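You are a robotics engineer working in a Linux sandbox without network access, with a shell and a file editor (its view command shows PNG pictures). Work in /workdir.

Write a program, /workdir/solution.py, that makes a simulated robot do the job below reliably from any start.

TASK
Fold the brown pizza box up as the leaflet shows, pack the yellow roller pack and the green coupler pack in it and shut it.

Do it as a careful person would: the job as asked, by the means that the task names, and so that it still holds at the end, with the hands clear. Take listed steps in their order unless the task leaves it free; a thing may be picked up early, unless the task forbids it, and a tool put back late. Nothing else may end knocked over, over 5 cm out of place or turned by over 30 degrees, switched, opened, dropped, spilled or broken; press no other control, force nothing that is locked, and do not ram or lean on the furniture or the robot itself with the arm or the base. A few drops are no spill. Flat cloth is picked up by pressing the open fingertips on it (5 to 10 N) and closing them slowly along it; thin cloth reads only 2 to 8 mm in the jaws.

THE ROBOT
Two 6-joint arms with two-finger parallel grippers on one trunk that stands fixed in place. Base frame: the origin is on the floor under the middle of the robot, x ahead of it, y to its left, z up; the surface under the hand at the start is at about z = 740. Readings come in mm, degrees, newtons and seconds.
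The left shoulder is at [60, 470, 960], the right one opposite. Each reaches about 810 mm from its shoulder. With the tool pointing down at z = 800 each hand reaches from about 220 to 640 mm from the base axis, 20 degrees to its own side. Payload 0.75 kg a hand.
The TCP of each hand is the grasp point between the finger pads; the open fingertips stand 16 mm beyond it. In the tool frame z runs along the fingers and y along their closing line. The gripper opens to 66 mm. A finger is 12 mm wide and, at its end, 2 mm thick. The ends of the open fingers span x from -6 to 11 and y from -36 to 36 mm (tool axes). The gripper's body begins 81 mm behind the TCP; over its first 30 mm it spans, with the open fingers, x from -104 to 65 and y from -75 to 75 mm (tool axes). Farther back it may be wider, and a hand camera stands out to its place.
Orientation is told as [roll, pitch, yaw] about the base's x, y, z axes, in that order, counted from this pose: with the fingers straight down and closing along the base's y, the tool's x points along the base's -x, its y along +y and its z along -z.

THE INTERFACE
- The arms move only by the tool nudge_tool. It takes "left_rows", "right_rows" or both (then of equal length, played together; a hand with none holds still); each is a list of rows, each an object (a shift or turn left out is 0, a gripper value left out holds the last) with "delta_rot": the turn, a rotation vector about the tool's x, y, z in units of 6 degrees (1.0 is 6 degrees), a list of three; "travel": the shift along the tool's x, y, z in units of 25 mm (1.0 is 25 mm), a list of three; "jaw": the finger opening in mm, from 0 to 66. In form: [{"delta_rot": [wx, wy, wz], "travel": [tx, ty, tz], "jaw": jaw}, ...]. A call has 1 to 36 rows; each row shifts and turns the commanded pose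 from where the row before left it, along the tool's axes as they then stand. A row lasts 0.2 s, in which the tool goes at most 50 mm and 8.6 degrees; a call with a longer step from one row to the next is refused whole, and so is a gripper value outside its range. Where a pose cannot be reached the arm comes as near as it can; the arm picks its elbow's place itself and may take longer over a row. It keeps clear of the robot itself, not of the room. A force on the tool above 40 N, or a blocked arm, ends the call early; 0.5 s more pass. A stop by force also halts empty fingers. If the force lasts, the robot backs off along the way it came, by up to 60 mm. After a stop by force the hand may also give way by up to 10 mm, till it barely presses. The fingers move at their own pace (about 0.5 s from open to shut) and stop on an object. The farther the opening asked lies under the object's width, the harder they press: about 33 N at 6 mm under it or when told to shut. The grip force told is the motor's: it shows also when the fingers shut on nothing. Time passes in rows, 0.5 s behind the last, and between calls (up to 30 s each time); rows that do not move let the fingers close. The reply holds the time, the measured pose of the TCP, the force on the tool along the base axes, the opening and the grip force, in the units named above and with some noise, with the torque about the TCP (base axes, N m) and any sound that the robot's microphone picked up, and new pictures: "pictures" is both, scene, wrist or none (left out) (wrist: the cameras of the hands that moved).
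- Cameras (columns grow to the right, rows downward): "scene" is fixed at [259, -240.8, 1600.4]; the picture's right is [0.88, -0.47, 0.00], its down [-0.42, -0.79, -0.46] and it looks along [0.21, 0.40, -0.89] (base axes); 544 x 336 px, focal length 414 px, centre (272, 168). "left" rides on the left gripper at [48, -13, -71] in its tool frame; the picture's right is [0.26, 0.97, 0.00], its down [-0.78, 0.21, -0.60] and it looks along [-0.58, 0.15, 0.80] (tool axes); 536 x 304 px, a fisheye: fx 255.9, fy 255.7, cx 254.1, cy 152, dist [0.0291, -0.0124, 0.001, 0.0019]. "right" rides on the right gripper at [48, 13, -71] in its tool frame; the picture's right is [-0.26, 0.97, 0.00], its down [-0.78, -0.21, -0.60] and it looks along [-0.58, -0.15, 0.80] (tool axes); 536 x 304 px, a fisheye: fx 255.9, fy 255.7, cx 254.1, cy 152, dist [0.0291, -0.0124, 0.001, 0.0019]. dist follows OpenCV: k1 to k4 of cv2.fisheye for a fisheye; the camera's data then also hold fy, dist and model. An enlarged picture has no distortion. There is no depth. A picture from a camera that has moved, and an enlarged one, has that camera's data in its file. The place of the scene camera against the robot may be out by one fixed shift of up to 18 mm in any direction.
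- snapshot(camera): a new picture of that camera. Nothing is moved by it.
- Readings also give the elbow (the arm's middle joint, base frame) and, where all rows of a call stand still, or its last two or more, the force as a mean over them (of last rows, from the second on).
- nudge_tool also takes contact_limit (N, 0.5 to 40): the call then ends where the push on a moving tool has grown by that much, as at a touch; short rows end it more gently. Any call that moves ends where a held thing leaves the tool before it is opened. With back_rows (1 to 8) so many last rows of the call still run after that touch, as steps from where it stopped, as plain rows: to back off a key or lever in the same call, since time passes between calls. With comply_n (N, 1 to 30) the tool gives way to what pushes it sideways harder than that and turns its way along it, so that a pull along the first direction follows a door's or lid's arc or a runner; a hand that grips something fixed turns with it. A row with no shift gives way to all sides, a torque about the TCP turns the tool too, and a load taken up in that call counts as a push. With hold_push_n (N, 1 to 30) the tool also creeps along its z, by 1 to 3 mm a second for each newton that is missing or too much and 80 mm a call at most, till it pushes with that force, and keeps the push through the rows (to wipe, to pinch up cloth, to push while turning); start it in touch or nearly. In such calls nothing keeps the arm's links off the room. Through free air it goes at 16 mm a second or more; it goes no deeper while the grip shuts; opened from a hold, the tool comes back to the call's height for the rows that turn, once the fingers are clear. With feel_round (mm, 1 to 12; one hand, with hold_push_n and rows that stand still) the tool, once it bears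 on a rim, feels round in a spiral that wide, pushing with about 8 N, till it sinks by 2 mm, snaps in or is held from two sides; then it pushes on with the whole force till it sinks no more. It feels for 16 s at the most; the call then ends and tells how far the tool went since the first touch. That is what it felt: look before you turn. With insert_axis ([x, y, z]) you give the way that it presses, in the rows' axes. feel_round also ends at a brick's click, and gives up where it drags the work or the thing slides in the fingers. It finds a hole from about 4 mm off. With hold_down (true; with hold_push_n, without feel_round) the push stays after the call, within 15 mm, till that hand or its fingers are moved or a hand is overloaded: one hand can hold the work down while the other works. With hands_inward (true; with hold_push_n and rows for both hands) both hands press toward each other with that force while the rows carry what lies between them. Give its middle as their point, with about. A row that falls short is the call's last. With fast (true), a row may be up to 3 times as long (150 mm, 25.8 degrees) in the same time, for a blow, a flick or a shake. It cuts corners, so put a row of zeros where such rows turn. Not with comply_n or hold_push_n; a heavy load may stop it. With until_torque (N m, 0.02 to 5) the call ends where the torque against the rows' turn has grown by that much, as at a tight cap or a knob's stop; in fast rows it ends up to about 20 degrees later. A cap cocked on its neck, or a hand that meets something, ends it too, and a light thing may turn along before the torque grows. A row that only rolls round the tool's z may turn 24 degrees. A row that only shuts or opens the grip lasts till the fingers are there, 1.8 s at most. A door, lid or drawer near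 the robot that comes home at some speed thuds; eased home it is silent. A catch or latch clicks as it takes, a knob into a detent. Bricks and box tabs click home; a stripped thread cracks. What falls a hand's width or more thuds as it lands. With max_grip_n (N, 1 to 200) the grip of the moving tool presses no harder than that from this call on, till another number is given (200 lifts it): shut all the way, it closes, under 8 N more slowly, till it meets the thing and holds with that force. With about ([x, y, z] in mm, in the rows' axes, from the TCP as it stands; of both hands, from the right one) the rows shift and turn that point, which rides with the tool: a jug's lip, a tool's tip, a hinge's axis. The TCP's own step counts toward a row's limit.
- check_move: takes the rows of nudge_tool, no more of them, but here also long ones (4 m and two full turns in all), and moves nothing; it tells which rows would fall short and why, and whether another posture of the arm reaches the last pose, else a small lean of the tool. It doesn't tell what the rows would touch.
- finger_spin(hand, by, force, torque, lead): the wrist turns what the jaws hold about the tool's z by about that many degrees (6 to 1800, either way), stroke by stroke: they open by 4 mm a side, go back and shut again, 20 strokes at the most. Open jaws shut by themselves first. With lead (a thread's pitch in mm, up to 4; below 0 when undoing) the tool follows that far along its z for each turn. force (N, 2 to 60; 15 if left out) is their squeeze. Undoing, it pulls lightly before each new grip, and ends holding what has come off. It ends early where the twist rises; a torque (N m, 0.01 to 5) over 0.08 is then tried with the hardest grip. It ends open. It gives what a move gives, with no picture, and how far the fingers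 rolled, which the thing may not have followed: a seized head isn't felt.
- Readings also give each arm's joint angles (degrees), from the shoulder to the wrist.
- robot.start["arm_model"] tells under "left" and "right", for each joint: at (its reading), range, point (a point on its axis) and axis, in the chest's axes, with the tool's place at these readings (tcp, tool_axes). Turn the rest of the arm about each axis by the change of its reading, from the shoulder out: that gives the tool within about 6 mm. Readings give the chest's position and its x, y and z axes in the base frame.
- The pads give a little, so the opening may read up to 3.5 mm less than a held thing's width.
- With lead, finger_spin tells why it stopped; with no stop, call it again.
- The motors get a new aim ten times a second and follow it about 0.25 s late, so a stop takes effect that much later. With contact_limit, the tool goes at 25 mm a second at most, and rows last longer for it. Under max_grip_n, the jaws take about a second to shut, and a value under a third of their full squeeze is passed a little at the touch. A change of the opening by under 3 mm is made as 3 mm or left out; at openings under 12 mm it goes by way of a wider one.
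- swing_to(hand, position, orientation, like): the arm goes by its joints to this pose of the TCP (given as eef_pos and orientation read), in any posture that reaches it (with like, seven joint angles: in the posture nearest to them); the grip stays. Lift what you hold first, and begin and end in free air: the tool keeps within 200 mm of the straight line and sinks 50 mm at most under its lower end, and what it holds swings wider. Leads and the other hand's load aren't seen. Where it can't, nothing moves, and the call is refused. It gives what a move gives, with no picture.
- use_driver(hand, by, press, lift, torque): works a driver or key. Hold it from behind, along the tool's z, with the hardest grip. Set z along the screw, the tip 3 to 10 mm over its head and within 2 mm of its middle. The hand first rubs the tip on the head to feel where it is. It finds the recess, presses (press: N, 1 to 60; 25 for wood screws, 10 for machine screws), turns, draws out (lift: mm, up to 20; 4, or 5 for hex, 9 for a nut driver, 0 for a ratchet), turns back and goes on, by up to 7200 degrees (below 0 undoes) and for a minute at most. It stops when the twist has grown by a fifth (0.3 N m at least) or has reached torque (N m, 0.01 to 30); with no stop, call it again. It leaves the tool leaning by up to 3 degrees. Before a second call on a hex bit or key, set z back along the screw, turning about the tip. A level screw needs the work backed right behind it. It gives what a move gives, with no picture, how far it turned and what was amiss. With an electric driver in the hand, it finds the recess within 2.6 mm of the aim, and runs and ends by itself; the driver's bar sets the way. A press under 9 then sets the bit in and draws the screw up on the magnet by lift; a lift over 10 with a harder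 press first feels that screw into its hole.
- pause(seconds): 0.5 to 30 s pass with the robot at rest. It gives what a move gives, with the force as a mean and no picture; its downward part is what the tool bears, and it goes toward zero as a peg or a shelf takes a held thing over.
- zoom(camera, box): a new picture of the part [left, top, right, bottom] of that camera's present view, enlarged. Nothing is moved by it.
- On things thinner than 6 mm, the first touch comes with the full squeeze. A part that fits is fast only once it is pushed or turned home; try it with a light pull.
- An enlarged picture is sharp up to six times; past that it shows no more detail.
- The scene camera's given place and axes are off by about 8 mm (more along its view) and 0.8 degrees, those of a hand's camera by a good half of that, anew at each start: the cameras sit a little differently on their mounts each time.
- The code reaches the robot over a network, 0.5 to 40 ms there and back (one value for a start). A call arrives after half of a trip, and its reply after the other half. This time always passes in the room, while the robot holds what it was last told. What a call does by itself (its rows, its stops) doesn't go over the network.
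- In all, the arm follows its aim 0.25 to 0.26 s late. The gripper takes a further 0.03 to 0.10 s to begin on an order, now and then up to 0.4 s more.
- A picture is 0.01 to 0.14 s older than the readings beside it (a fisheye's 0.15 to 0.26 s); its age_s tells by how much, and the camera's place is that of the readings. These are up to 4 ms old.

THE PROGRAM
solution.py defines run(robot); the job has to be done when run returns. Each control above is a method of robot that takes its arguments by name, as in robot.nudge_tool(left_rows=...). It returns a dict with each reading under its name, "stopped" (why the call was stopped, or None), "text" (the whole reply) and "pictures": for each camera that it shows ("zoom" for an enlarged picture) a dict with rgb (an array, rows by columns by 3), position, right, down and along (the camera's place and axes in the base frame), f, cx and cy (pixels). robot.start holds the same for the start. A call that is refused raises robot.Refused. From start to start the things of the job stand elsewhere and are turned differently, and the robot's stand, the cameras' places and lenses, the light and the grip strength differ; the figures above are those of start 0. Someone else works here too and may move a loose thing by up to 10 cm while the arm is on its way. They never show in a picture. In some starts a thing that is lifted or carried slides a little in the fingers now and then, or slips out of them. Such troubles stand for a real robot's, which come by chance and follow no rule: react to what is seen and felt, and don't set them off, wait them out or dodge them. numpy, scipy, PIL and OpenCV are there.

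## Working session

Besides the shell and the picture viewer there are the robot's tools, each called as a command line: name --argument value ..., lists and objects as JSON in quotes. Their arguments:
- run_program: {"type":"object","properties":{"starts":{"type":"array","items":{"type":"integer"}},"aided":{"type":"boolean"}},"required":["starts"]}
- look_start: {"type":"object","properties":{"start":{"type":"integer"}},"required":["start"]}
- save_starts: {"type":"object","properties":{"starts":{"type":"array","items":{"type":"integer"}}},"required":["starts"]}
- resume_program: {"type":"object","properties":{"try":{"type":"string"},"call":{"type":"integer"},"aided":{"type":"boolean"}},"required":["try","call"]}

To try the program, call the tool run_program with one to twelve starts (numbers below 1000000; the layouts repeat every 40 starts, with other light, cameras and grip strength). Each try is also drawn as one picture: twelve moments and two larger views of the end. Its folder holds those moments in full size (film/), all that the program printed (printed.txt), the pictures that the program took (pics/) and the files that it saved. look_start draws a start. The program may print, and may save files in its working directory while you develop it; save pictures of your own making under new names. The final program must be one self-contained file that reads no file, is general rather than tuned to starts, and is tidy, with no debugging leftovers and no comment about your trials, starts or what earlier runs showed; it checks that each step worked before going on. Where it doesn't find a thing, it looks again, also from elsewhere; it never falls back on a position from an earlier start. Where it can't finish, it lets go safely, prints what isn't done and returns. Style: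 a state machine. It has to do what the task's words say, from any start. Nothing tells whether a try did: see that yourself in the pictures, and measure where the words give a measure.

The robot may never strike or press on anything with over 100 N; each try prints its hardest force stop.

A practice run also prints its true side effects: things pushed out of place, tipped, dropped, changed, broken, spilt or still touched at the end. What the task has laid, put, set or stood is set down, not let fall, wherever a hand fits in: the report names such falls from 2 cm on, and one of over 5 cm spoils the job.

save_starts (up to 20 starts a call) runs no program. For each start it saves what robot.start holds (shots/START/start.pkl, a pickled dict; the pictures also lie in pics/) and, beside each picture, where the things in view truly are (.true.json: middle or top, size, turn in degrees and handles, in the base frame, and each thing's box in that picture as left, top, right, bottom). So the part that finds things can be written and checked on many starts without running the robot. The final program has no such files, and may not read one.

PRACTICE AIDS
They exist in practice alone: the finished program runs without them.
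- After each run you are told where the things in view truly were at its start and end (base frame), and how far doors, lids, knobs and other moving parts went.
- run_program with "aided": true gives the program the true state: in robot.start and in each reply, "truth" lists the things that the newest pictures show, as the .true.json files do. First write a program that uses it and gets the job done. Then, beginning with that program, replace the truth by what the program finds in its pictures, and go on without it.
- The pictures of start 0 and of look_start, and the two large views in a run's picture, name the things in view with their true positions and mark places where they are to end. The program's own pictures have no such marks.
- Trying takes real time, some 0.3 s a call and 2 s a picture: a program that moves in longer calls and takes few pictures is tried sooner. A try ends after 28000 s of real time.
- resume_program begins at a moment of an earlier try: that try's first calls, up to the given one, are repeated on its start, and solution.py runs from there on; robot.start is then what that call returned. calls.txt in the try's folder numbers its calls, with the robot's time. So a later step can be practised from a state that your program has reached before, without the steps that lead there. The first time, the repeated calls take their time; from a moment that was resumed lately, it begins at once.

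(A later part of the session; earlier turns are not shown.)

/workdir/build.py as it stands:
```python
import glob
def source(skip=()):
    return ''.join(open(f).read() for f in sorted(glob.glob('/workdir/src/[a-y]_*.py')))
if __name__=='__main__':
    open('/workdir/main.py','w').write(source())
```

```bash
cd /workdir; cat src/f_moves.py
```

```text
# ---------------------------------------------------------------- the hand's shape

def block(xs, ys, zs):
    return np.array(list(product(xs, ys, zs)), float)


def faces(corners):
    return np.unique(ConvexHull(corners).equations.round(4), axis=0)


FINGER = np.vstack([block((-1.6, 10), (0, 2), (TIP_Z,)), block((-27, 27), (6.5, 30), (-59,)),
                    block((-27, 27), (8, 42), (-81,))])
BODY = [block((-28, 28), (-52, 52), (-81, -130)), block((-104, -28), (-24, 24), (-95, -135)),
        block((28, 65), (-30, 30), (-60, -100)), block((-40, 40), (-35, 35), (-130, -240))]
FINGER_FACES, BODY_FACES = faces(FINGER), [faces(part) for part in BODY]
BODY_POINTS = np.unique([(a + b) / 2 for part in BODY for a, b in product(part, part) if (a != b).sum() < 2], axis=0)


def outside(planes, points):
    """About how far points are from a convex solid."""
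    return (points @ planes[:, :3].T + planes[:, 3]).max(axis=-1)


def from_fingers(points, gap):
    return outside(FINGER_FACES, np.stack([points[..., 0], abs(points[..., 1]) - gap / 2, points[..., 2]], axis=-1))


def from_body(points):
    return np.min([outside(planes, points) for planes in BODY_FACES], axis=0)


def hand_points(gap):
    finger = np.vstack([FINGER, (FINGER[:4] + FINGER[4:8]) / 2]) + Y * gap / 2
    return np.vstack([BODY_POINTS, finger, finger * [1, -1, 1]])


def standing(point, attitude, y=0.0):
    """The tool pose in which the lower corner of tip(y) is at the height of a point, and its middle over it."""
    return tool_at(np.asarray(point) + Z * TIP_HALF * abs(attitude[2, 0]), attitude, y)


def touching(box, panel, spot, attitude, gap, y):
    """The tool pose in which the finger at y just touches a panel's outer face, with its end over a spot."""
    pose = box.local[panel]
    normal = -pose[:3, 2]
    across = abs(normal @ attitude[:3, 0]) * TIP_HALF + CARD / 2
    start = tool_at(apply(pose, spot) + across * normal, attitude, y)
    face = apply(invert(start) @ pose, FACES[panel] - Z * CARD / 2)
    backs = np.arange(0.0, 45, 1.5)
    points = face - backs[:, None, None] * (normal @ attitude[:3, :3])
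    inside = (from_fingers(points, gap) < 0) & (points[..., 1] * y >= 0)
    back = backs[inside.any(axis=1)].max(initial=-1.0) + 1.0
    return shift(*back * normal) @ start, back


# ---------------------------------------------------------------- moves, in the box frame

def shapes(box, creases, stations, size):
    """The box at small steps along stations, each a row of angles for some creases."""
    rows = [np.array(stations[0], float)]
    for station in stations[1:]:
        start = rows[-1]
        count = max(1, int(np.ceil(abs(station - start).sum() / size)))
        rows += [start + (station - start) * (k + 1) / count for k in range(count)]
    return [box.folded(dict(zip(creases, row))) for row in rows]


class Move:
    """One way for a hand to do something: keys of (tool pose, opening, shape of the box), the first in free air."""

    touches = ()        # the panels that the fingers may touch
    brushes = ()        # the panels that give way to any part of the hand
    footing = ()        # points that have to be over the table
    pushes = None       # a point and a direction, where the move pushes the blank along the table
    rocking = ()        # poses between the second key and the third
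    cost = 0.0

    def __init__(self, keys):
        self.keys = keys

    @cached_property
    def checks(self):
        last = getattr(self, 'peak', len(self.keys) - 1)
        return self.keys[:2] + self.keys[last:1:-max(1, last // 6)][::-1]

    @cached_property
    def poses(self):
        poses = [pose for pose, _, _ in self.keys]
        return np.array(poses[:2] + list(self.rocking) + poses[2:6] + poses[6:-1:2] + poses[-1:])

    @cached_property
    def points(self):
        return np.vstack([apply(pose, hand_points(gap)) for pose, gap, _ in self.checks])

    @cached_property
    def crowding(self):
        """A cost for coming near the table, or near card that is not to be touched."""
        least = min(apply(pose, BODY_POINTS)[:, 2].min() for pose, _, _ in self.checks) - 6
        for pose, gap, box in self.checks:
            raised = (box.cloud[:, 2] > 6) & ~np.isin(FACE_OWNER, self.brushes)
            points = apply(invert(pose), box.cloud[raised])
            others = points[~np.isin(FACE_OWNER[raised], self.touches)]
            least = min(least, from_body(points).min(initial=99) - 2, from_fingers(others, gap).min(initial=99))
        return 2 * max(0.0, 13 - least) if least > 3 else np.inf


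class Prop(Move):
    """Both open fingertips pressed on the floor, to hold the blank or to slide it."""

    def __init__(self, box, x, y, heading, lean, z=CARD):
        self.spot = np.array([x, y, z])
        attitude = turn(Z, heading) @ turn(Y, lean) @ DOWN
        self.footing = [self.spot + s * attitude[:3, 1] * OPEN / 2 for s in (-1, 1)]
        self.cost = abs(lean) / 12
        super().__init__([(standing(self.spot + height * Z, attitude), OPEN, box) for height in (70, 1)])

    @classmethod
    def all(cls, box):
        choices = product((-40, 0, 40), (-55, -25, 25, 55, 85), range(0, 360, 30), (0, 18, -18, 32, -32))
        props = [cls(box, *choice) for choice in choices]
        reach = LID - 8 if abs(box["back"]) < 2 else FRONT - 8
        return [prop for prop in props if min(y for _, y, _ in prop.footing) < FRONT - 8
                and all(abs(x) < SIDE - 10 and 8 - FRONT < y < reach for x, y, _ in prop.footing)]


class Lift(Move):
    """The outer pad takes a lying panel by its edge and raises it, with the chain of panels that it ends.

    With one corner of the fingertip pressed against the edge, the finger rocks over onto its other corner.
    That lifts the edge by a few millimetres, enough for the second corner to turn in under it.
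    """

    ROLL, YAW = -8.0, 10.0

    def __init__(self, chain, edge, depth, roll, way, along, rock, flip, keep=1.0):
        outward = PANELS[chain[-1]][1]
        axis = np.cross(outward, Z)
        self.flip, self.touches = flip, chain

        def attitude(lean, yaw, roll=self.ROLL):
            heading = np.arctan2(-outward[0], outward[1]) / RAD + 90 * (1 - flip)
            return turn(Z, yaw) @ turn(axis, roll) @ turn(outward, lean) @ turn(Z, heading) @ DOWN

        def under_edge(box):
            """The fingertip's place, the last panel's slope, the tool's roll and the way that the edge goes."""
            slope = sum(box[name] for name in chain)
            corner = apply(box.local[chain[-1]], edge * outward + along * abs(axis) - Z * CARD / 2)
            rolled = np.interp(max(slope, 0.6 * corner[2]), (10, 35), (self.ROLL, roll))
            pad = max(slope, 85 + rolled)
            under = np.interp(slope, (0, 77), (4, depth)) if self.lying else max(depth, 14)
            point = corner - under * (cos(pad) * outward + sin(pad) * Z)
            point[2] = max(point[2], 0 if self.lying else 2)
            return point, slope, rolled, unit(np.cross(axis, corner - PANELS[chain[0]][2] * outward))

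        self.lying = apply(way[0].local[chain[-1]], edge * outward)[2] < 13
        start, _, rolled, _ = under_edge(way[0])
        self.outward, self.pushes = outward, (start, outward)
        yaw = self.YAW * np.sign(rock)
        if self.lying:
            start[2] = 0
            self.footing = [start - 2 * outward, start + 14 * outward]
            down = standing(start + 7 * outward, attitude(0, yaw), flip * OPEN / 2)
            self.rocking = [standing(start + height * Z, attitude(*turns), flip * OPEN / 2) for height, *turns in
                            ((0, 0, yaw), (0, rock / 2, yaw), (0, rock, yaw), (0, rock, -yaw / 2), (6, rock, -yaw / 2))]
        else:
            down = standing(start + 12 * outward, attitude(keep * rock, 0, rolled), flip * OPEN / 2)
        keys = [(shift(*10 * outward + 60 * Z) @ down, OPEN, way[0]), (down, OPEN, way[0])]
        self.forces, self.onward = [0 * Z, 0 * Z], [Z, Z]
        for box in way:
            point, slope, rolled, onward = under_edge(box)
            if self.lying and point[2] < 7:
                continue
            gap = np.interp(slope, (25, 75), (OPEN, 30))
            early = np.interp(point[2], (10, 35), (1, 0)) if self.lying and slope < 90 else 0.0
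            turned = attitude(rock * (keep + early * (1 - keep)), -early * yaw / 2, rolled)
            keys.append((standing(point, turned, flip * gap / 2), gap, box))
            needed = CREASE_MOMENT / (edge - PANELS[chain[0]][2]) * min(1.0, box[chain[0]] / 14)
            hugging = max(np.interp(point[2], (8, 20, 45), (9, 4, 0)) * (slope < 90), np.interp(slope, (20, 55), (5, 0)))
            self.forces.append(needed * onward + hugging * np.cross(axis, onward))
            self.onward.append(onward)
        super().__init__(keys)


class Sweep(Move):
    """The shut fingertips push a standing panel round."""

    def __init__(self, panel, spot, way, attitude):
        self.touches = (panel,)
        touches = [touching(box, panel, spot, attitude, 0.0, 0.0) for box in way]
        beside = shift(*-12 * way[0].local[panel][:3, 2]) @ touches[0][0]
        self.cost = max(back for _, back in touches) / 3
        super().__init__([(shift(z=55) @ beside, 0.0, way[0]), (beside, 0.0, way[0])]
                         + [(pose, 0.0, box) for (pose, _), box in zip(touches, way)])


class Curl(Move):
    """The inner finger folds a panel over and down, till the jaws stand astride it and the wall that it hangs from."""

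    def __init__(self, chain, along, depths, way, lean, flip, sink=0.0, roll=0.0):
        wall, panel = chain[0], chain[-1]
        self.touches, self.flip = chain, flip
        self.outward = outward = PANELS[wall][1]
        axis = np.cross(outward, Z)
        upright = way[-1].local[wall] @ turn(axis, -90)
        upright[:3, 3] = 0
        heading = np.arctan2(-outward[0], outward[1]) / RAD + 90 * (1 - flip)
        self.attitude = lambda rolled: upright @ turn(axis, rolled) @ turn(outward, lean) @ turn(Z, heading) @ DOWN
        keys, self.forces, self.onward = [], [0 * Z] * 2, [Z] * 2
        for box in way:
            folded = sum(box[name] for name in chain[1:])
            depth = np.interp(folded, (100, 150), depths)
            attitude = self.attitude(np.interp(folded, (110, 150), (0, roll)))
            spot = (PANELS[panel][2] + depth) * outward + along * abs(axis)
            pose, _ = touching(box, panel, spot, attitude, OPEN, -flip * OPEN / 2)
            end = apply(pose, tip(-flip * OPEN / 2))
            span = apply(invert(way[-1].local[wall]), end)[2] + CARD / 2
            gap = min(OPEN, span + np.interp(folded, (20, 80, 105, 125), (200, 30, 10, 0)))
            keys.append((tool_at(end, attitude, -flip * gap / 2), gap, box))
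            normal = box.local[panel][:3, 2]
            self.onward.append(unit(normal + np.interp(folded, (90, 120), (0, 5)) * attitude[:3, 2]))
            self.forces.append(np.interp(folded, (15, 40), (2.5, 4)) * normal)
        for depth in steps(0, sink, 3)[1:] if sink else ():
            keys.append((shift(z=-depth) @ keys[len(way) - 1][0], gap, box))
            self.onward.append(attitude[:3, 2])
            self.forces.append(4 * attitude[:3, 2])
        beside = shift(*-12 * way[0].local[panel][:3, 2]) @ keys[0][0]
        super().__init__([(beside @ shift(z=-45), OPEN, way[0]), (beside, OPEN, way[0])] + keys)


class Carry(Move):
    """The jaws grip a panel by its faces and take it along a way and back; they come turned as for the way's start."""

    def __init__(self, box, panel, spot, heading, flip, way, back, touches=(), gap=50.0):
        self.touches, self.peak = (panel, *touches), len(way) + 1
        inward = -apply(turn(Z, heading), X)
        grasp = np.eye(4)
        grasp[:3, :3] = np.c_[np.cross(flip * Z, inward), flip * Z, inward]
        grasp = tool_at(spot, grasp)
        poses = [shape.local[panel] @ grasp for shape in way + back[1:]]
        first = shift(*apply(box.local[panel], spot) - apply(poses[0], tip())) @ poses[0]
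        super().__init__([(first @ shift(z=-42), gap, box), (first, gap, box)]
                         + [(pose, 0.0, shape) for pose, shape in zip(poses, way + back[1:])])


class Shut(Move):
    """One fingertip pushes the lid up from behind, and over; the other ends up behind the back wall, as a stop."""

    touches = ("back", "lid", "flap")

    def __init__(self, way, along, roll, lean, flip):
        attitude = turn(X, -roll) @ turn(Y, lean) @ turn(Z, 90 - 90 * flip) @ DOWN
        self.at = -flip * OPEN / 2
        keys, self.forces, self.onward = [], [0 * Z] * 2, [Z] * 2
        for box in way:
            slope = box["back"] + box["lid"]
            depth, side = np.interp(slope, (45, 125, 155, 180), (22, 85, 94, 99)), turn(X, max(slope, 111 - roll))
            corner = apply(box.local["lid"], (along, FLAP, -CARD / 2))
            across = TIP_HALF * abs(side[:3, 2] @ attitude[:3, 0]) + 2 * max(0.0, -flip * side[:3, 2] @ attitude[:3, 1])
            keys.append((tool_at(corner - apply(side, (0, depth, across)), attitude, self.at), OPEN, box))
            self.onward.append(box.local["lid"][:3, 2])
            self.forces.append(CREASE_MOMENT / (FLAP - LID - depth) * self.onward[-1])
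        beside = shift(y=14) @ keys[0][0]
        super().__init__([(beside @ shift(z=-60), OPEN, way[0]), (beside, OPEN, way[0])] + keys)


class Tuck(Move):
    """Both open fingertips push the hanging flap in under the lid, and go down with it."""

    touches = ("flap",)

    def __init__(self, way, roll, flip, depth=30):
        attitude = turn(X, roll) @ turn(Z, 90 * flip) @ DOWN
        spot = np.array([0, FLAP + depth, 0]) + attitude[0, 1] * X * OPEN / 2
        keys = [(touching(box, "flap", spot, attitude, OPEN, OPEN / 2)[0], OPEN, box) for box in way]
        beside = shift(y=-15) @ keys[0][0]
        super().__init__([(shift(y=-25) @ beside, OPEN, way[0]), (beside, OPEN, way[0])] + keys)


class Squeeze(Move):
    """One fingertip takes the lid down and pins it on the table; the other, closing, presses a standing wing flat."""

    INSET, DEPTH = 41.0, 20.0

    def __init__(self, wing, down, over, along, lean, flip):
        outward = PANELS[wing][1]
        self.touches, self.flip, self.pinned = (wing, "lid"), flip, len(down) + 1
        heading = np.arctan2(-outward[0], outward[1]) / RAD + 90 * (1 - flip)
        pin = (WING - self.INSET) * outward + (0, along, CARD / 2)

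        def key(box, roll, gap, away=0.0):
            attitude = turn(np.cross(outward, Z), roll) @ turn(outward, lean) @ turn(Z, heading) @ DOWN
            normal = box.local["lid"][:3, 2]
            point = apply(box.local["lid"], pin + away * outward / 3) + normal * away
            return tool_at(point + normal * TIP_HALF * abs(normal @ attitude[:3, 0]), attitude, -flip * gap / 2), gap, box

        keys = [key(box, np.interp(box["back"] + box["lid"], (0, 25), (8, 0)), OPEN) for box in down]
        for box in over:
            edge, face = (apply(box.local[wing], (WING + WING_WIDTH - depth) * outward + (0, along, -CARD / 2))
                          - apply(box.local["lid"], pin) for depth in (0, self.DEPTH))
            gap = np.sqrt(max(1.0, edge @ edge - self.DEPTH ** 2))
            roll = (np.arctan2(edge[2], edge @ outward) - np.arctan2(self.DEPTH, gap)) / RAD
            if box[wing] > 90 + roll:
                gap, roll = np.linalg.norm(face), np.arctan2(face[2], face @ outward) / RAD
            if gap < OPEN:
                keys.append(key(box, roll, gap))
        near = key(down[0], 0, OPEN, 14)
        super().__init__([(shift(z=65) @ shift(y=-20) @ near[0], OPEN, down[0]), near] + keys)
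```

```bash
cd /workdir; cat src/g_job.py
```

```text
# ---------------------------------------------------------------- the room

class Room:
    """How high things stand around the work, and where the table is, on a grid."""

    CELL, CORNER, SIZE = 10.0, np.array([-100.0, -800.0]), (110, 180)

    def __init__(self):
        self.x, self.y = self.CORNER[:, None, None] + (np.indices(self.SIZE) + 0.5) * self.CELL
        self.table = self.x > 255
        self.floor_things = np.zeros(self.SIZE, bool)
        self.heights = np.where(self.x < 190, 110.0, -99.0)

    def at(self, grid, points):
        cells = np.clip((points[..., :2] - self.CORNER) / self.CELL, 0, np.array(self.SIZE) - 1).astype(int)
        return grid[cells[..., 0], cells[..., 1]]

    def hits(self, points):
        return (points[..., 2] - TABLE < self.at(self.heights, points)).any(axis=-1)


def frames_of(places):
    return np.array([shift(x, y, TABLE) @ turn(Z, yaw) for x, y, yaw in places])


def carried(frames, points):
    """Points of the box frame in each of many frames."""
    return np.asarray(points) @ frames[:, :3, :3].swapaxes(1, 2) + frames[:, None, :3, 3]


# ---------------------------------------------------------------- the job

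def note(*words):
    pass


def overfold(angle):
    """How far a crease has to be held for a while, so that it springs back to an angle."""
    return (angle + 4.5) / 0.63


def springs_to(angle):
    return max(0.0, 0.63 * angle - 4.5)


class Job:
    def __init__(self, robot):
        self.link = Link(robot)
        self.arms = [Arm(self.link, name) for name in ("left", "right")]
        self.sight = Sight(self.link, self.arms)
        self.room = Room()
        self.box = None

    def other(self, arm):
        return self.arms[arm is self.arms[0]]

    # ------------------------------------------------------------ planning

    def rate(self, arm, moves, frames):
        """The cost of each move for an arm, with the box in each of some frames."""
        costs = np.full((len(frames), len(moves)), np.inf)
        for k, move in enumerate(moves):
            cost = arm.strain(frames[:, None] @ move.poses)
            able = np.flatnonzero(np.isfinite(cost))
            if len(able) and np.isfinite(move.crowding):
                free = ~self.room.hits(carried(frames[able], move.points[move.points[:, 2] < 330]))
                if len(move.footing):
                    free &= self.room.at(self.room.table, carried(frames[able], move.footing)).all(axis=1)
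                costs[able[free], k] = cost[able[free]] + move.crowding + move.cost
        return costs

    @staticmethod
    def pairing(work, hold, side):
        """The cost of a move and a hold together; side is 1 if the left hand works."""
        pose, gap, box = hold.keys[-1]
        points = apply(invert(pose), np.vstack([work.points] + [
            shape.cloud[np.isin(FACE_OWNER, work.touches)][::3] for _, _, shape in work.checks[2:]]))
        apart = min(from_body(points).min(), from_fingers(points, gap).min())
        wrists = work.poses[:, :3, 3] - HAND * work.poses[:, :3, 2]
        crossing = (side * (wrists - apply(pose, -HAND * Z))[:, 1]).min()
        if apart < 12 or crossing < 20:
            return np.inf
        lever = abs(np.cross(work.pushes[0] - hold.spot, work.pushes[1])[2]) if work.pushes else 0.0
        return max(0, 35 - apart) + max(0, 120 - crossing) / 8 + lever / 8

    def places(self):
        """Where the box may be slid to, nearest first, and the cost of taking it there."""
        here = self.box.values[:3]
        grid = np.array(list(product(np.arange(260, 521, 10), np.arange(70, 261, 10), [here[2]])), float)
        costs = 8 + np.linalg.norm((grid - here) * (1, 1, 3), axis=1) / 20
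        order = np.argsort(costs)
        return np.vstack([here, grid[order]]), np.r_[0, costs[order]]

    def plan(self, works, holds, patience=0.0):
        """The best place for the box, arm, move and hold; patience favours leaving the box where it is."""
        places, detours = self.places()
        detours[1:] += patience
        best, pairs = (np.inf,), {}
        for first, last in zip([0, *range(1, len(places), 250)], [*range(1, len(places), 250), len(places)]):
            if detours[first] >= best[0]:
                break
            frames = frames_of(places[first:last])
            for arm in self.arms:
                work_costs = self.rate(arm, works, frames) + detours[first:last, None]
                open_places = np.flatnonzero(work_costs.min(axis=1) < best[0])
                if not len(open_places):
                    continue
                work_costs = work_costs[open_places]
                hold_costs = self.rate(self.other(arm), holds, frames[open_places])
                totals = (work_costs[:, :, None] + hold_costs[:, None, :]) if holds else work_costs[:, :, None]
                bounds = totals.min(axis=0)
                for w, h in zip(*np.unravel_index(np.argsort(bounds, axis=None), bounds.shape)):
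                    if bounds[w, h] >= best[0]:
                        break
                    if (arm, w, h) not in pairs:
                        pairs[arm, w, h] = self.pairing(works[w], holds[h], -arm.side) if holds else 0.0
                    if bounds[w, h] + pairs[arm, w, h] < best[0]:
                        place = places[first + open_places[totals[:, w, h].argmin()]]
                        best = (bounds[w, h] + pairs[arm, w, h], place, arm, works[w], holds[h] if holds else None)
        note("plan", self, best)
        if not np.isfinite(best[0]):
            raise Failure("the hands cannot reach it")
        return best[1:]

    def clearance(self, arm, path, gap):
        """How near a hand comes to the box, the other hand and the room along a path of joint angles."""
        other = self.other(arm)
        cloud = self.box.cloud[self.box.cloud[:, 2] > 6]
        things = np.vstack([apply(self.box.frame(), cloud), apply(other.goal(), hand_points(other.jaw))])
        least = np.inf
        for pose in map(arm.forward, path):
            points = apply(invert(pose), things)
            least = min(least, from_body(points).min(), from_fingers(points, gap).min())
            hand = apply(pose, hand_points(gap))
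            if self.room.hits(hand) or hand[:, 2].min() < TABLE + 5:
                least = min(least, 0.0)
        return least

    def travel(self, arm, pose, gap=OPEN):
        """Take a hand to a pose by the lowest way that keeps clear of everything."""
        end, rest = arm.inverse(pose), arm.inverse(arm.rest)
        if not np.isfinite(end).all():
            raise Failure(f"the {arm.name} hand cannot reach far enough")
        widest, tried = max(gap, arm.jaw), []
        wanted = min(25.0, self.clearance(arm, [arm.aim, end], widest) - 2)
        for stops, height in product(([end], [rest, end]), (100, 160, 230, 300)):
            path = [q for a, b in zip([arm.aim, *stops], stops) for q in arm.route(a, b, height)]
            if np.isfinite(path).all():
                tried.append((self.clearance(arm, path, widest), path))
                if tried[-1][0] >= wanted:
                    break
        arm.travel(max(tried, key=lambda item: item[0])[1], gap)

    # ------------------------------------------------------------ looking

    def locate(self):
        """Find the box anew, wherever near it has gone."""
        self.box, _ = find_box(self.sight.overview(), self.box, 150, 30)
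        self.look({"x": 5.0, "y": 5.0})

    def look(self, spreads={}, hands=()):
        """Bring the model of the box up to date."""
        points = np.vstack(self.box.outlines())
        views = [self.sight.close_up(points, 8)] + [self.sight.from_hand(arm) for arm in hands]
        self.box, fitting = self.sight.track(self.box, {"x": 3.0, "y": 3.0, "yaw": 2.0, **spreads}, views)
        note("look", self, views, fitting)

    # ------------------------------------------------------------ doing

    def way(self, keys):
        frame = self.box.frame()
        return [(frame @ pose, gap) for pose, gap, _ in keys]

    def approach(self, arm, move):
        self.travel(arm, *self.way(move.keys)[0])

    def press(self, arm, prop, push=20.0, against=0 * Z):
        self.approach(arm, prop)
        pose, _ = self.way(prop.keys)[1]
        arm.move(shift(z=10) @ pose, mm=20)
        arm.settle()
        arm.move(pose, mm=4)
        arm.move(pose, push=-push * Z, rest=1)
        if against.any():
            arm.move(pose, push=self.box.frame()[:3, :3] @ against - push * Z)

    def lift_off(self, arm):
        arm.move(arm.goal())
        arm.move([shift(z=height) @ arm.goal() for height in (8, 16, 70)], mm=18)

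    def park(self, arm):
        self.travel(arm, arm.rest)
        arm.anchor(arm.command)

    def slide(self, place):
        frames = frames_of([self.box.values[:3], (self.box.values[:3] + place) / 2, place])
        props = Prop.all(self.box)
        costs = np.array([self.rate(arm, props, frames).max(axis=0) for arm in self.arms])
        heading = unit(frames[0, :3, :3].T @ (frames[2] - frames[0])[:3, 3])
        costs += [np.linalg.norm(prop.spot) / 30 + 6 * abs(heading @ prop.poses[1, :3, 1]) for prop in props]
        a, k = np.unravel_index(costs.argmin(), costs.shape)
        if not np.isfinite(costs[a, k]):
            raise Failure("the blank cannot be slid to where the hands reach it")
        arm, (pose, _, _) = self.arms[a], props[k].keys[-1]
        self.press(arm, props[k], 15)
        way = [frame @ pose for frame in frames]
        drag = unit((way[-1] - way[0])[:3, 3]) * min(1.0, np.linalg.norm((way[-1] - way[0])[:3, 3]) / 10)
        arm.move(way, mm=8, degrees=2.5, push=15 * (0.5 * drag - Z), rest=1)
        note("slid", self, arm, props[k].spot, props[k].cost * 12, round(abs(drag @ way[0][:3, 1]), 1))
        self.box = self.box.placed(*place)
        self.lift_off(arm)
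        self.park(arm)

    def play(self, arm, move, first, last, push=(0, 0, 0), **options):
        """Go through a move's keys from one to another."""
        numbers = np.arange(first, last + np.sign(last - first + 0.5), np.sign(last - first + 0.5)).astype(int)
        way, push = self.way(move.keys), np.broadcast_to(push, (len(move.keys), 3))
        for part in np.array_split(numbers, min(len(numbers), STEPS[0])):
            done = arm.move([way[k] for k in part], push=push[part], **options)
            note("play", self, arm, {n: round(move.keys[part[-1]][2][n]) for n in move.touches if n in CREASES})
            if not done:
                return False
        return True

    def insist(self, arm, move, most, at=0.0, stride=4, dwell=5, **options):
        """Go through a move's keys and dwell at the last, pushing as much more as it takes to keep up with them."""
        way, axes, more = self.way(move.keys), self.box.frame()[:3, :3], 0.0
        last = len(way) - 1
        for start in [*range(2, last + 1, stride)] + [last] * dwell:
            part = range(start, min(last + 1, start + stride))
            pushes = [axes @ (move.forces[k] + more * move.onward[k]) for k in part]
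            arm.move([way[k] for k in part], push=pushes, at=at, rest=2 * (start == last), **options)
            note("insist", self, arm, {n: round(move.keys[part[-1]][2][n]) for n in move.touches if n in CREASES}, more)
            onward = axes @ move.onward[part[-1]]
            more = np.clip(more + 0.7 * (arm.lag(at) @ onward) / (onward @ arm.softness(at) @ onward), -3, most)

    def give_back(self, arm, move, creases, margin=-5):
        """Follow the card back as it springs; returns the last key."""
        last = len(move.keys) - 1
        self.box = self.box.folded({name: max(self.box[name], springs_to(move.keys[last][2][name])) for name in creases})
        rest = sum(self.box[name] for name in creases)
        key = max([2] + [k for k in range(2, last) if sum(move.keys[k][2][name] for name in creases) < rest + margin])
        arm.move(self.way(move.keys)[last:key - 1:-1], mm=12, degrees=6)
        return key

    def catch(self, arm, move):
        """Put the fingertip on the table, push it against the edge and rock it in under."""
        frame, at = self.box.frame(), move.flip * OPEN / 2
        down, inward = self.way(move.keys)[1][0], -frame[:3, :3] @ move.outward
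        arm.move(shift(z=10) @ down, mm=20)
        arm.settle()
        arm.move(down, mm=4)
        arm.move(down, push=-6 * Z, at=at, rest=1)
        note('down', self, arm)
        H = PARAM["H"]
        arm.move(frame @ move.rocking[0], mm=2, push=9 * inward - 5 * Z, at=at, rest=1)
        note("edge", self, arm)
        arm.move([frame @ pose for pose in move.rocking[1:3]], degrees=2.5, push=H * inward - 4 * Z, at=at)
        note("rock", self, arm)
        given = np.clip((apply(arm.pose(), tip(at)) - apply(arm.goal(), tip(at))) @ inward, -2, 7)
        self.box = self.box.placed(*self.box.values[:2] + given * inward[:2], self.box["yaw"])
        arm.move(self.box.frame() @ move.rocking[3], degrees=2.5, push=H * inward - PARAM["press"] * Z, at=at)
        note("yaw", self, arm)
        arm.move(self.box.frame() @ move.rocking[4], mm=1.5, push=PARAM["lift"] * inward, at=at)
        note("up", self, arm)

    def lift(self, arm, move):
        self.approach(arm, move)
        if move.lying:
            self.catch(arm, move)
        else:
            self.play(arm, move, 1, 1, mm=12)
            arm.settle()
        frame = self.box.frame()
        self.insist(arm, move, 9, move.flip * OPEN / 2, mm=6)
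        self.give_back(arm, move, move.touches)
        along = frame[:3, :3] @ self.box.local[move.touches[-1]][:3, :3] @ move.outward
        clear = shift(*45 * along) @ arm.goal()
        arm.move([clear, shift(z=20) @ clear], mm=12)

    def sweep(self, arm, move):
        self.approach(arm, move)
        self.play(arm, move, 1, 1, mm=18)
        arm.settle(2.0)
        self.play(arm, move, 2, len(move.keys) - 1, mm=8)
        self.give_back(arm, move, move.touches)
        arm.move(shift(z=55) @ arm.goal(), mm=14)

    def curl(self, arm, move, squeeze):
        self.approach(arm, move)
        self.play(arm, move, 1, 1, mm=18)
        arm.settle(2.0)
        self.insist(arm, move, 12, -move.flip * OPEN / 4, stride=2, dwell=2, mm=7, max_grip_n=200)
        pose, gap, _ = move.keys[-1]
        outer = apply(pose, tip(move.flip * gap / 2))
        outer[2] = PARAM["z"]

        def astride(gap, roll, depth=0.0):
            return self.box.frame() @ tool_at(outer - depth * Z, move.attitude(roll), move.flip * gap / 2)

        for gap, roll, jaw in ((27, 6, 23), (23, 3, 17), (18, 0, 12), (13, -3, 5), (9.7, -3, 0), (9.7, 0, 0)):
            arm.move((astride(gap, roll), jaw), rest=1)
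            note("closing", self, arm, self.link.state[arm.name + "_grasp_force"])
        arm.grip(0, rows=5, max_grip_n=PARAM["pinch"])
        note("light", self, arm, self.link.state[arm.name + "_grasp_force"])
        for depth, push in ((2, 5), (4, 10), (5, 15)):
            arm.move(astride(9.7, 0, depth), push=-push * Z, rest=1)
            note("drag", self, arm)
        arm.move(arm.goal(), rest=2, max_grip_n=200)
        note("eased", self, arm)
        arm.grip(30)
        note("opened", self, arm)
        arm.move(arm.goal() @ shift(z=-80), mm=14)

    def carry(self, arm, move, creases):
        self.approach(arm, move)
        self.play(arm, move, 1, 1, mm=14)
        arm.settle(2.0)
        arm.move((self.way(move.keys)[2][0], 10.0), mm=4, rest=1)
        arm.grip(0, rows=4)
        note("gripped", self, arm)
        self.play(arm, move, 2, move.peak, mm=12, degrees=6)
        self.link.call("pause", seconds=4)
        note("dwelt", self, arm)
        self.play(arm, move, move.peak + 1, len(move.keys) - 1, mm=12, degrees=6)
        self.box = self.box.folded({name: move.keys[-1][2][name] for name in creases})
        arm.grip(36)
        arm.move(arm.goal() @ shift(z=-50), mm=14)

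    def squeeze(self, arm, move):
        last, at = len(move.keys) - 1, -move.flip * OPEN / 3
        self.approach(arm, move)
        self.play(arm, move, 1, 1, mm=12)
        arm.settle(2.0)
        self.play(arm, move, 2, move.pinned, push=-2 * Z, at=at, mm=12)
        self.play(arm, move, move.pinned, move.pinned, push=-12 * Z, at=at, rest=2)
        self.play(arm, move, move.pinned + 1, last, push=-17 * Z, at=at, rest=2, degrees=3)
        self.link.call("pause", seconds=4)
        note("dwelt", self, arm, self.link.state[arm.name + "_grasp_force"])
        self.play(arm, move, last, move.pinned, push=-12 * Z, at=at, degrees=6)
        self.play(arm, move, move.pinned, 0, mm=14)
        self.box = self.box.folded({move.touches[0]: springs_to(move.keys[-1][2][move.touches[0]])})


STEPS = [1]
PARAM = dict(H=11, press=3, lift=9, counter=5, z=10, pinch=7)
```

```bash
cd /workdir; cat steps.py lab.py util.py solution.py
```

```text
from lab import *
from main import *
def walls(job,side,to=146):
    c=side+' wall'
    step(job,c,lambda b:tagd(Lift,([c],SIDE+WALL,12,-8,shapes(b,[c],[[b[c]],[to]],6)),product((-55,-20,20,55),(-28,28),(-1,1))),job.lift,[c,side+' front ear',side+' back ear','front','back'])
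def ear(job,side,end):
    s=dict(SIDES)[side]; e=-1 if end=='front' else 1; c=f'{side} {end} ear'
    atts=[(0,0,y) for y in range(0,360,45)]+list(product(range(0,360,45),(15,30),range(0,360,45)))
    step(job,c,lambda b:tagd(Sweep,(c,np.array([s*(SIDE+31),e*(EAR+38),0]),shapes(b,[c],[[b[c]],[135]],15)),atts,lambda *c:[leaning(*c)]),job.sweep,[c,side+' wall'])
FR=['front','top','inner']; BK=['back','lid','flap']
def now(b,ch): return [b[k] for k in ch]
def front(job):
    step(job,'front',lambda b:liftmoves(b,'front'),job.lift,FR+["far wall","near wall","far front ear","near front ear"])
def curl(job):
    step(job,'curl',lambda b:tagd(Curl,(FR,0,(40,44),shapes(b,FR,[now(b,FR),(90,20,5),(90,95,12),(90,97,55)],10)),product((0,-15,15),(-1,1),(7,),(6,))),lambda a,m:(job.curl(a,m,True),setattr(job,'box',job.box.folded(dict.fromkeys(FR,90)))),FR+['far front ear','near front ear'])
def lidmoves(b): return tagd(Lift,(BK,FLAP+FLAP_LENGTH,14,-20,shapes(b,BK,[now(b,BK),(8,7,1),(17,14,3),(90,15,3),(90,35,3)],3)),product((-35,0,35),(-28,28),(-1,1),(0,0.6)))
def lidlift(job): step(job,'lidlift',lidmoves,job.lift,BK,hold=lambda b:Prop.all(b)+wallprops(b))
def wingmoves(b,side,to=141,LEAD=35,T=(38,46,54),spot=(30,250)):
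    s=dict(SIDES)[side]; c=side+' wing'; N=['back','lid',c]
    def ways(k): return shapes(b,N,[(b['back'],b['lid'],b[c]+LEAD),(b['back']+k,b['lid'],to)],12),shapes(b,N,[(b['back']+k,b['lid'],to),(b['back'],b['lid'],springs_to(to)+4)],12)
    W={k:ways(k) for k in (0,-15,15)}
    ms=tagd(Carry,(b,c),product(T,(-1,1),W),lambda t,f,k:(np.array([s*(WING+spot[0]),spot[1],0]),90-s*t,f,*W[k],('lid',),60.0))
    return ms
def wing(job,side,to=141,**k):
    step(job,side+' wing',lambda b:wingmoves(b,side,to,**k),lambda a,m:job.carry(a,m,[side+' wing']),[side+' wing']+BK,hold=holds)
def flapmoves(b,to=115):
    return tagd(Carry,(b,'flap'),product((-30,0,30),(50,70,90,110,130),(-1,1),(20,35,50)),lambda x,h,f,k:(np.array([x,FLAP+27,0]),h,f,shapes(b,BK,[now(b,BK),(k,b['lid'],to)],12),shapes(b,BK,[(k,b['lid'],to),(b['back'],b['lid'],springs_to(to)+8)],12),(),44.0))
def flap(job,to=115): step(job,'flap',lambda b:flapmoves(b,to),lambda a,m:job.carry(a,m,['flap']),BK)

def ear2(job,side,end,to=140):
    s=dict(SIDES)[side]; e=-1 if end=='front' else 1; c=f'{side} {end} ear'; w=side+' wall'
    def make(b):
        way=shapes(b,[w,c],[(b[w],b[c]+np.clip(-b[c],0,22)),(88,max(b[c],40)),(88,to)],12); back=shapes(b,[w,c],[(88,to),(95,105),(95,95)],12)
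        return tagd(Carry,(b,c),product((0,-15,15,-30,30),(-1,1)),lambda t,f:(np.array([s*(SIDE+33),e*(EAR+37),0]),90-90*s+t,f,way,back,(w,),54.0))
    step(job,c,make,lambda a,m:job.carry(a,m,[c]),[c,w])

def liftmoves(b,c):
    if 'wall' in c: return tagd(Lift,([c],SIDE+WALL,12,-8,shapes(b,[c],[[b[c]],[146]],6)),product((-55,-20,20,55),(-28,28),(-1,1)))
    if c=='front': return tagd(Lift,(FR,INNER_EDGE,4,-25,shapes(b,FR,[now(b,FR),(14,12,11),(30,17,13),(95,17,13)],6)),product((-15,15),(-28,28),(-1,1),(0,0.4)))
    return tagd(Lift,(BK,FLAP+FLAP_LENGTH,4,-20,shapes(b,BK,[now(b,BK),(6,4,25),(35,18,30)],4)),product((-35,0,35),(-28,28),(-1,1)))
def trial(job,c,params,keep=lambda m:True):
    import lab
    spy=job.link.robot; job.box=job.box.folded({k:0 for k in CREASES if job.box[k]<4})
    job.places=lambda: (job.box.values[None,:3],np.zeros(1))
    moves=[m for m in liftmoves(job.box,c) if keep(m)]
    try: place,arm,work,prop=job.plan(moves,Prop.all(job.box))
    except Failure: return
    other=job.other(arm); job.press(other,prop,against=5*work.outward); line=[]
    def nt(tag,job,*a):
        if tag in('edge','rock','yaw','up'):
            at=work.flip*33; e=job.box.frame()[:3,:3].T@(apply(arm.pose(),tip(at))-apply(arm.goal(),tip(at)))
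            job.sight.close_up(np.vstack(job.box.outlines())); b=spy.box()
            z=apply(b.local[work.touches[-1]],RIM_POINT[RIM_OWNER==list(PANELS).index(work.touches[-1])])[:,2].max()-1.5
            line.append(f"{tag} in{-e@work.outward:3.0f} z{e[2]:3.0f} edge{z:5.1f}")
    M.note=nt
    for p in params:
        PARAM.update(p); job.look(); before=job.box.values[:3].copy(); line.clear(); job.approach(arm,work); job.catch(arm,work)
        arm.move(arm.goal()); arm.move(shift(*job.box.frame()[:3,:3]@(15*work.outward+15*Z))@arm.goal()); arm.move(shift(z=30)@arm.goal(),mm=15)
        job.look(); log('  ',p,' | '.join(line),'moved',job.box.values[:3]-before)
    M.note=lab.note; job.park(arm); job.lift_off(other); job.park(other); truly(job)
def seat(job,forces=(5,10,15,20,25)):
    def make(b):
        ms=[Prop(b,0,-77,h,l,57) for h,l in product((90,270),(0,))]
        for m in ms: m.touches=FR+['far front ear','near front ear']; m.footing=(); m.tag=0
        return ms
    def do(arm,m):
        job.approach(arm,m); pose,_=job.way(m.keys)[1]; arm.move(shift(z=10)@pose,mm=20); arm.settle(); arm.move(pose,mm=4)
        for f in forces: arm.move(pose,push=-f*Z,rest=2); note('press',job,arm,f); log(job.link.state['text'].split('\n')[-3:])
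        job.lift_off(arm)
    step(job,'seat',make,do,FR,hold=False)
def inspect(job,arm,target,toward,name,dist=130,pitch=45,size=70):
    """look at a box-frame point from a direction (compass, box frame)"""
    fr=job.box.frame(); d=apply(turn(Z,toward),[cos(pitch),0,sin(pitch)]); best=None
    for roll in (0,20,-20,40,-40):
        cam=np.eye(4); z=-d; x=unit(np.cross(z,Z)); cam[:3,:3]=np.c_[x,np.cross(z,x),z]; cam[:3,3]=np.array(target)+dist*d
        pose=fr@cam@turn(Z,roll)@invert(arm.camera@twist(arm.mount)); c=arm.strain(pose[None])
        if best is None or c<best[0]: best=(c,pose)
    log('inspect',best[0],apply(invert(fr)@best[1],tip()))
    job.travel(arm,best[1]); v=job.sight.from_hand(arm); u,w=v.project(apply(fr,target)); overlay(v,job.box,name+'_all')
    r=job.link.call('zoom',camera=arm.name,box=[u-size*1.76,w-size,u+size*1.76,w+size]); cv2.imwrite(name+'.png',r['pictures']['zoom']['rgb'][...,::-1])
def wallprops(b):
    ms=[Prop(b,0,-78,h,l*s,56.5) for (h,s),l in product(((90,-1),(270,1)),(20,30,40,50))]
    for m in ms: m.touches=FR+['far front ear','near front ear']; m.footing=(); m.cost=0
    return ms
def shutmoves(b,stations):
    return tagd(Shut,(shapes(b,['back','lid'],[now(b,['back','lid'])]+stations,5),),product((0,),(32,),(0,-15,15),(-1,1)))
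def tuckmoves(b):
    b=b.folded({'back':90,'near wing':90,'far wing':90})
    return tagd(Tuck,(shapes(b,['lid','flap'],[(67,b['flap']-3),(67,110),(71,108),(75,105)],7),),product((35,45),(-1,1)))
def holds(b): return Prop.all(b)+wallprops(b)
def squeezemoves(b,side,to=161):
    c=side+' wing'; down=shapes(b,['back','lid'],[now(b,['back','lid']),(0,max(0,b['lid']-10)),(0,0)],5); over=shapes(down[-1],[c],[[70],[to]],7)
    return tagd(Squeeze,(c,down,over),product((215,240),(0,-15,15),(-1,1)))
def squeeze(job,side,to=161): step(job,side+' squeeze',lambda b:squeezemoves(b,side,to),job.squeeze,[side+' wing']+BK,hold=holds)
"""development wrapper: logging, truth, checkpoints"""
import sys, os, pickle, time, traceback, glob
sys.path.insert(0,'/workdir')
import numpy as np, cv2
import build
open('/workdir/main.py','w').write(build.source()) if open('/workdir/main.py').read()!=build.source() else None
import main as M
np.set_printoptions(precision=1,suppress=True,linewidth=220)
F=None
def log(*a):
    global F
    if F is None: F=open('log.txt','w')
    print(*[round(float(x),1) if isinstance(x,(float,np.floating)) else x for x in a],file=F,flush=True)
def short(n):
    n=n.replace('brown pizza box','').strip().replace('left','near').replace('right','far').replace(' side',' wall').replace('lid wing','wing')
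    return {'':'box','front wall':'front','wall top':'top','inner wall':'inner','back wall':'back','lid flap':'flap'}.get(n,n)
def abbr(k): return ''.join(w[0] for w in k.split()).upper()+('g' if 'wing' in k else '') if ' ' in k else k
class Spy:
    def __init__(s,robot,n=0):
        s.r=robot; s.start=robot.start; s.Refused=robot.Refused; s.n=n; s.T={}; s.fresh={}; s.time=robot.start.get('time',0); s.note(robot.start); s.pics=0
    def note(s,r):
        if r.get('truth'):
            s.fresh={short(t['name']):t for t in r['truth']}; s.T.update(s.fresh)
        s.time=r.get('time',s.time)
    def __getattr__(s,name):
        f=getattr(s.r,name)
        def g(**k):
            r=f(**k); s.n+=1; s.note(r)
            extra=[l for l in r['text'].split('\n') if l and not l.startswith(('left_','right_','chest','time','left joints','right joints','stops so far'))]
            if extra and name not in('zoom','snapshot'): log('  !',s.n,name,' | '.join(extra)[:260])
            return r
        return g
    def box(s):
        b=M.Box(); t=s.T['box']; nom={'near wall':(-91.5,0),'far wall':(91.5,0),'back':(0,81.6),'front':(0,-81.6)}
        nm=[k for k in nom if k in s.fresh]
        A=np.array([(0,0)]+[nom[k] for k in nm],float); B=np.array([t['centre'][:2]]+[s.fresh[k]['pivot'][:2] for k in nm])
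        yaw=np.angle(np.sum(((B-B.mean(0))@[1,1j])*((A-A.mean(0))@[1,1j]).conj()))/M.RAD if len(nm)>1 else t['yaw']
        b.values[:2]=B.mean(0)-M.turn(M.Z,yaw)[:2,:2]@A.mean(0); b.values[2]=yaw
        for k in M.CREASES:
            if k in s.T: b.values[b.NAMES.index(k)]=s.T[k]['now']
        return b
    def angles(s,names=None): return ' '.join(f"{abbr(k)}={s.T[k]['now']:.{int(abs(s.T[k]['now'])<9)}f}" for k in names or M.CREASES if k in s.T and (names or abs(s.T[k]['now'])>1.5))+(f" tilt={s.T['box']['tilt']}" if s.T.get('box',{}).get('tilt') else '')
def mark(job,name):
    job.__dict__.pop('places',0) if 0 else None; keep=job.__dict__.pop('places',None); spy=job.link.robot; job.link.robot=None; st=job.link.state; job.link.state={k:v for k,v in st.items() if k!='pictures'}
    pickle.dump(dict(job=job,n=spy.n,T=spy.T,start={k:v for k,v in spy.start.items()}),open(f'mark_{name}.pkl','wb'))
    job.__dict__.update({'places':keep} if keep else {}); job.link.robot=spy; job.link.state=st; log('MARK',name,spy.n,'t',spy.time)
def restore(robot,run,name):
    d=pickle.load(open(glob.glob(f'/workdir/runs/{run}_*/mark_{name}.pkl')[0],'rb')); job=d['job']
    spy=Spy(robot,d['n']); spy.T={**d['T'],**spy.T}; spy.start=d['start']; job.link.robot=spy
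    if 'left_eef_pos' in robot.start: job.link.state=robot.start
    return job
def overlay(view,box,name=None,pose=None):
    im=np.ascontiguousarray(view.rgb[...,::-1].astype(np.uint8))
    for o in box.outlines():
        cv2.polylines(im,[np.round(np.clip(view.project(o,pose)-0.5,-2000,2000)*16).astype(np.int32)],True,(255,80,0),1,cv2.LINE_AA,4)
    if name: cv2.imwrite(name+'.png',im)
    return im
def guard(f,*a):
    try: f(*a)
    except Exception: log(traceback.format_exc()); print('FAILED',traceback.format_exc()[-300:])
CNT=[0]
def note(tag,job,*a):
    spy=job.link.robot
    if tag=='look':
        views,fit=a; CNT[0]+=1
        for k,v in enumerate(views): overlay(v,job.box,f'ov{spy.n:03d}_{k}')
        est=' '.join(f"{abbr(k)}={job.box[k]:.0f}±{d:.1f}" for k,d in job.sight.doubts.items() if k in M.CREASES)
        if 'box' in spy.T: tb=spy.box(); log(spy.n,'look',job.box.values[:3],'err',job.box.values[:3]-tb.values[:3],'fit',fit,est,'|',spy.angles())
        else: log(spy.n,'look',job.box.values[:3],'fit',fit,est)
        return
    if tag=='plan':
        b=a[0]; log('plan',b[0],*([b[1],b[2].name,getattr(b[3],'tag',None),'crowd',b[3].crowding,'hold',b[4].spot[:2] if b[4] else None,b[4].cost*12 if b[4] else None] if len(b)>1 else [])); return
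    if a and isinstance(a[0],M.Arm):
        arm=a[0]; P=M.invert(job.box.frame())@arm.pose(); g=arm.gap(); rest=[x for x in a[1:] if not hasattr(x,'key_poses')]
        if PEEK[0]: v=job.sight.close_up(np.vstack([M.apply(arm.pose(),[[0,0,0]]),M.apply(job.box.frame(),[[0,0,0]])]),40); cv2.imwrite(f'pk{spy.n:03d}.png',v.rgb[...,::-1].astype(np.uint8))
        log(' ',spy.n,tag,'e',np.round((P-M.invert(job.box.frame())@arm.goal())[:3,3]).astype(int),'g',round(g),'F',round(np.linalg.norm(arm.force())),*[list(r.values()) if isinstance(r,dict) else r for r in rest],'|',spy.angles(job.watch) if PEEK[0] else '')
    else: log(spy.n,tag,*a)
PEEK=[False]
M.note=note
def rejob(j):
    job=M.Job.__new__(M.Job); job.__dict__.update(j.__dict__); job.room=M.Room(); job.box=M.Box(job.box.values); [setattr(a,'trim',np.zeros(6)) for a in job.arms if a.trim[1]<-0.5]; return job

def tagd(cls,fixed,choices,f=lambda *c:c):
    out=[]
    for c in choices: m=cls(*fixed,*f(*c)); m.tag=c; out.append(m)
    return out
def truly(job,spreads={}):
    job.look(spreads); t=job.link.robot.box(); job.box=M.Box(np.r_[job.box.values[:3],t.values[3:]])
def step(job,name,make,do,watch,hold=True,spreads=None):
    job.watch=watch; log('==',name,'t',job.link.robot.time)
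    for k in range(3):
        place,arm,work,prop=job.plan(make(job.box),(hold(job.box) if callable(hold) else M.Prop.all(job.box)) if hold else [],patience=10*k)
        if np.allclose(place,job.box.values[:3]): break
        job.slide(place); log('  want',place); job.locate(); truly(job)
    other=job.other(arm)
    if hold: job.press(other,prop,20 if prop.spot[2]<10 else 14,against=M.PARAM['counter']*work.outward if isinstance(work,M.Lift) else 0*M.Z); truly(job)
    do(arm,work); job.park(arm)
    if hold: job.lift_off(other); job.park(other)
    truly(job,spreads or {k:30 for k in watch}); mark(job,name.replace(' ','_'))
import json, pickle, numpy as np, cv2
from mont import mont
def project(pic,P):
    P=np.asarray(P,float); d=P-np.asarray(pic['position'])
    x=d@np.asarray(pic['right']); y=d@np.asarray(pic['down']); z=d@np.asarray(pic['along'])
    if pic.get('model')=='fisheye':
        r=np.hypot(x,y)+1e-9; th=np.arctan2(r,z); k=pic['dist']
        td=th*(1+k[0]*th**2+k[1]*th**4+k[2]*th**6+k[3]*th**8)
        return np.stack([pic['cx']+pic['f']*td*x/r,pic['cy']+pic['fy']*td*y/r],-1)
    z=np.maximum(z,1e-3)
    return np.stack([pic['cx']+pic['f']*x/z,pic['cy']+pic['f']*y/z],-1)
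def ortho(pic,z,x0=0,x1=800,y0=-500,y1=650,s=2.0):
    xs=np.arange(x1,x0,-s); ys=np.arange(y1,y0,-s)
    X,Y=np.meshgrid(xs,ys,indexing='ij')
    uv=project(pic,np.stack([X,Y,np.full_like(X,z)],-1)).astype(np.float32)-0.5
    return cv2.remap(np.ascontiguousarray(pic['rgb'][...,::-1]),uv[...,0],uv[...,1],cv2.INTER_LINEAR)
def start(i): return pickle.load(open(f'/workdir/shots/{i}/start.pkl','rb'))
def truth(i):
    T={}
    for c in ['scene','left','right']:
        for t in json.load(open(f'/workdir/shots/{i}/pics/000_{c}.true.json'))['things']: T[t['name']]=t
    return T
def loadpic(path):
    p=json.load(open(path[:-4]+'.json')); p={k:(np.array(v) if isinstance(v,list) else v) for k,v in p.items()}
    p['rgb']=cv2.imread(path)[...,::-1].copy(); return p
import sys; sys.path.insert(0,'/workdir')
from steps import *
def run(robot): guard(body,robot)
def body(robot):
    job=rejob(restore(robot,'064','flap')); PEEK[0]=True; job.watch=BK+['near wing','far wing']; spy=job.link.robot
    L,R=job.arms; b=job.box
    place,arm,S,P=job.plan([m for m in shutmoves(b,[(55,18),(90,22),(90,48)]) if m.tag[2]==0],wallprops(b),patience=50)
    job.press(R,P,12,against=2*Y); truly(job); b=job.box
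    job.approach(L,S); job.play(L,S,1,1,mm=14); L.settle(2.0); note('beside',job,L)
    job.insist(L,S,3,S.at,stride=4,dwell=1,mm=8); log(spy.box().values[:3])
    def leg(a,z): return Shut(shapes(b,['back','lid'],[(90,a),(90,z)],4),*S.tag)
    Ts=tuckmoves(b); r=job.rate(R,Ts,frames_of([b.values[:3]]))[0]; T=Ts[r.argmin()]; log(r,T.tag)
    R.move(R.goal()); R.move(b.frame()@shift(0,-25,12)@invert(b.frame())@R.goal()); R.move(job.way(T.keys)[0],mm=14); R.settle(1.5)
    note('waiting',job,R); log(spy.box().values[:3]); mark(job,'waiting')
    job.insist(L,leg(48,67),3,S.at,stride=3,dwell=1,mm=6); log(spy.box().values[:3])
    n=len(T.keys); f=b.frame()[:3,:3]
    for k in range(1,n-2,3): job.play(R,T,k,min(k+2,n-3),push=f@(4*Y)*k/n,mm=5,rest=1); log(spy.box().values[:3])
    for k,(a,z) in zip((n-2,n-1),((67,71),(71,75))):
        job.play(R,T,k,k,push=f@(4*Y),mm=5); job.insist(L,leg(a,z),4,S.at,stride=2,dwell=0,mm=5)
    job.insist(L,leg(75,79),4,S.at,stride=2,dwell=1,mm=5); log(spy.box().values[:3])
    R.move(b.frame()@shift(0,-45,15)@invert(b.frame())@R.goal()); note('away',job,R)
    job.insist(L,leg(79,90),10,S.at,stride=2,dwell=3,mm=5); log(spy.box().values[:3])
    L.move(L.goal(),push=-14*Z,at=S.at,rest=3); note('pressed',job,L)
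    L.move(L.goal()); L.move(b.frame()@shift(0,6,8)@invert(b.frame())@L.goal()); job.lift_off(L); note('off',job,L); job.park(R); job.park(L); note('parked',job,L)
    job.link.call('pause',seconds=20); note('later',job,L); mark(job,'shut')
```

```bash
cd /workdir; cat t14.py; cat t15.py; python3 t14.py 0 2 7 25; ls view | head -30; cat runs/065_start6/printed.txt | head; ls runs/065_start6 | head -50
```

```text
from util import *
import sys
rows=[]
for i in map(int,sys.argv[1:]):
    s=start(i); ims=[]
    for c in ('scene','left','right'):
        im=ortho(s['pictures'][c],740,x0=100,x1=850,y0=-550,y1=700,s=2.5).copy()
        for x in range(200,801,100): cv2.line(im,(0,int((850-x)/2.5)),(6,int((850-x)/2.5)),(0,0,255))
        for y in range(-500,700,100): cv2.line(im,(int((700-y)/2.5),294),(int((700-y)/2.5),300),(0,0,255),1+2*(y==0))
        cv2.putText(im,str(i),(10,20),0,0.6,(0,255,255),2); ims.append(im)
    rows.append(np.hstack(ims))
cv2.imwrite('view/m.png',np.vstack(rows))
from steps import *
import util
class R:
    def __init__(s,i): s.start=util.start(i)
for i in (0,2,5,6,7,10,14,15,21,25,26):
    t=time.time(); job=Job(R(i)); o=[]
    for a in job.arms:
        j=[f[:3,3] for f in a.chain(a.inverse(a.rest))]
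        o+=[a.rest[:3,3].round(),a.inverse(a.rest).round(),round(hidden(job.sight.lenses['scene'].told[:3,3],Sight.WORK,zip(j[1:],j[2:])).mean(),2)]
    print(i,job.sight.lenses['scene'].told[:3,3].round(),*o,round(time.time()-t,1))
print([a.strain(np.array(Sight.lookouts(a))) for a in job.arms])
a.png
b.png
m.png
calls.txt
film
film.png
log.txt
mark_shut.pkl
mark_waiting.pkl
ov850_0.png
pics
pk853.png
pk855.png
pk857.png
pk859.png
pk861.png
pk863.png
pk865.png
pk867.png
pk869.png
pk875.png
pk877.png
pk879.png
pk881.png
pk883.png
pk885.png
pk887.png
pk889.png
pk891.png
pk893.png
pk895.png
pk897.png
pk899.png
pk901.png
pk903.png
pk905.png
pk907.png
pk909.png
pk911.png
pk913.png
pk918.png
pk923.png
pk925.png
printed.txt
solution.py
```

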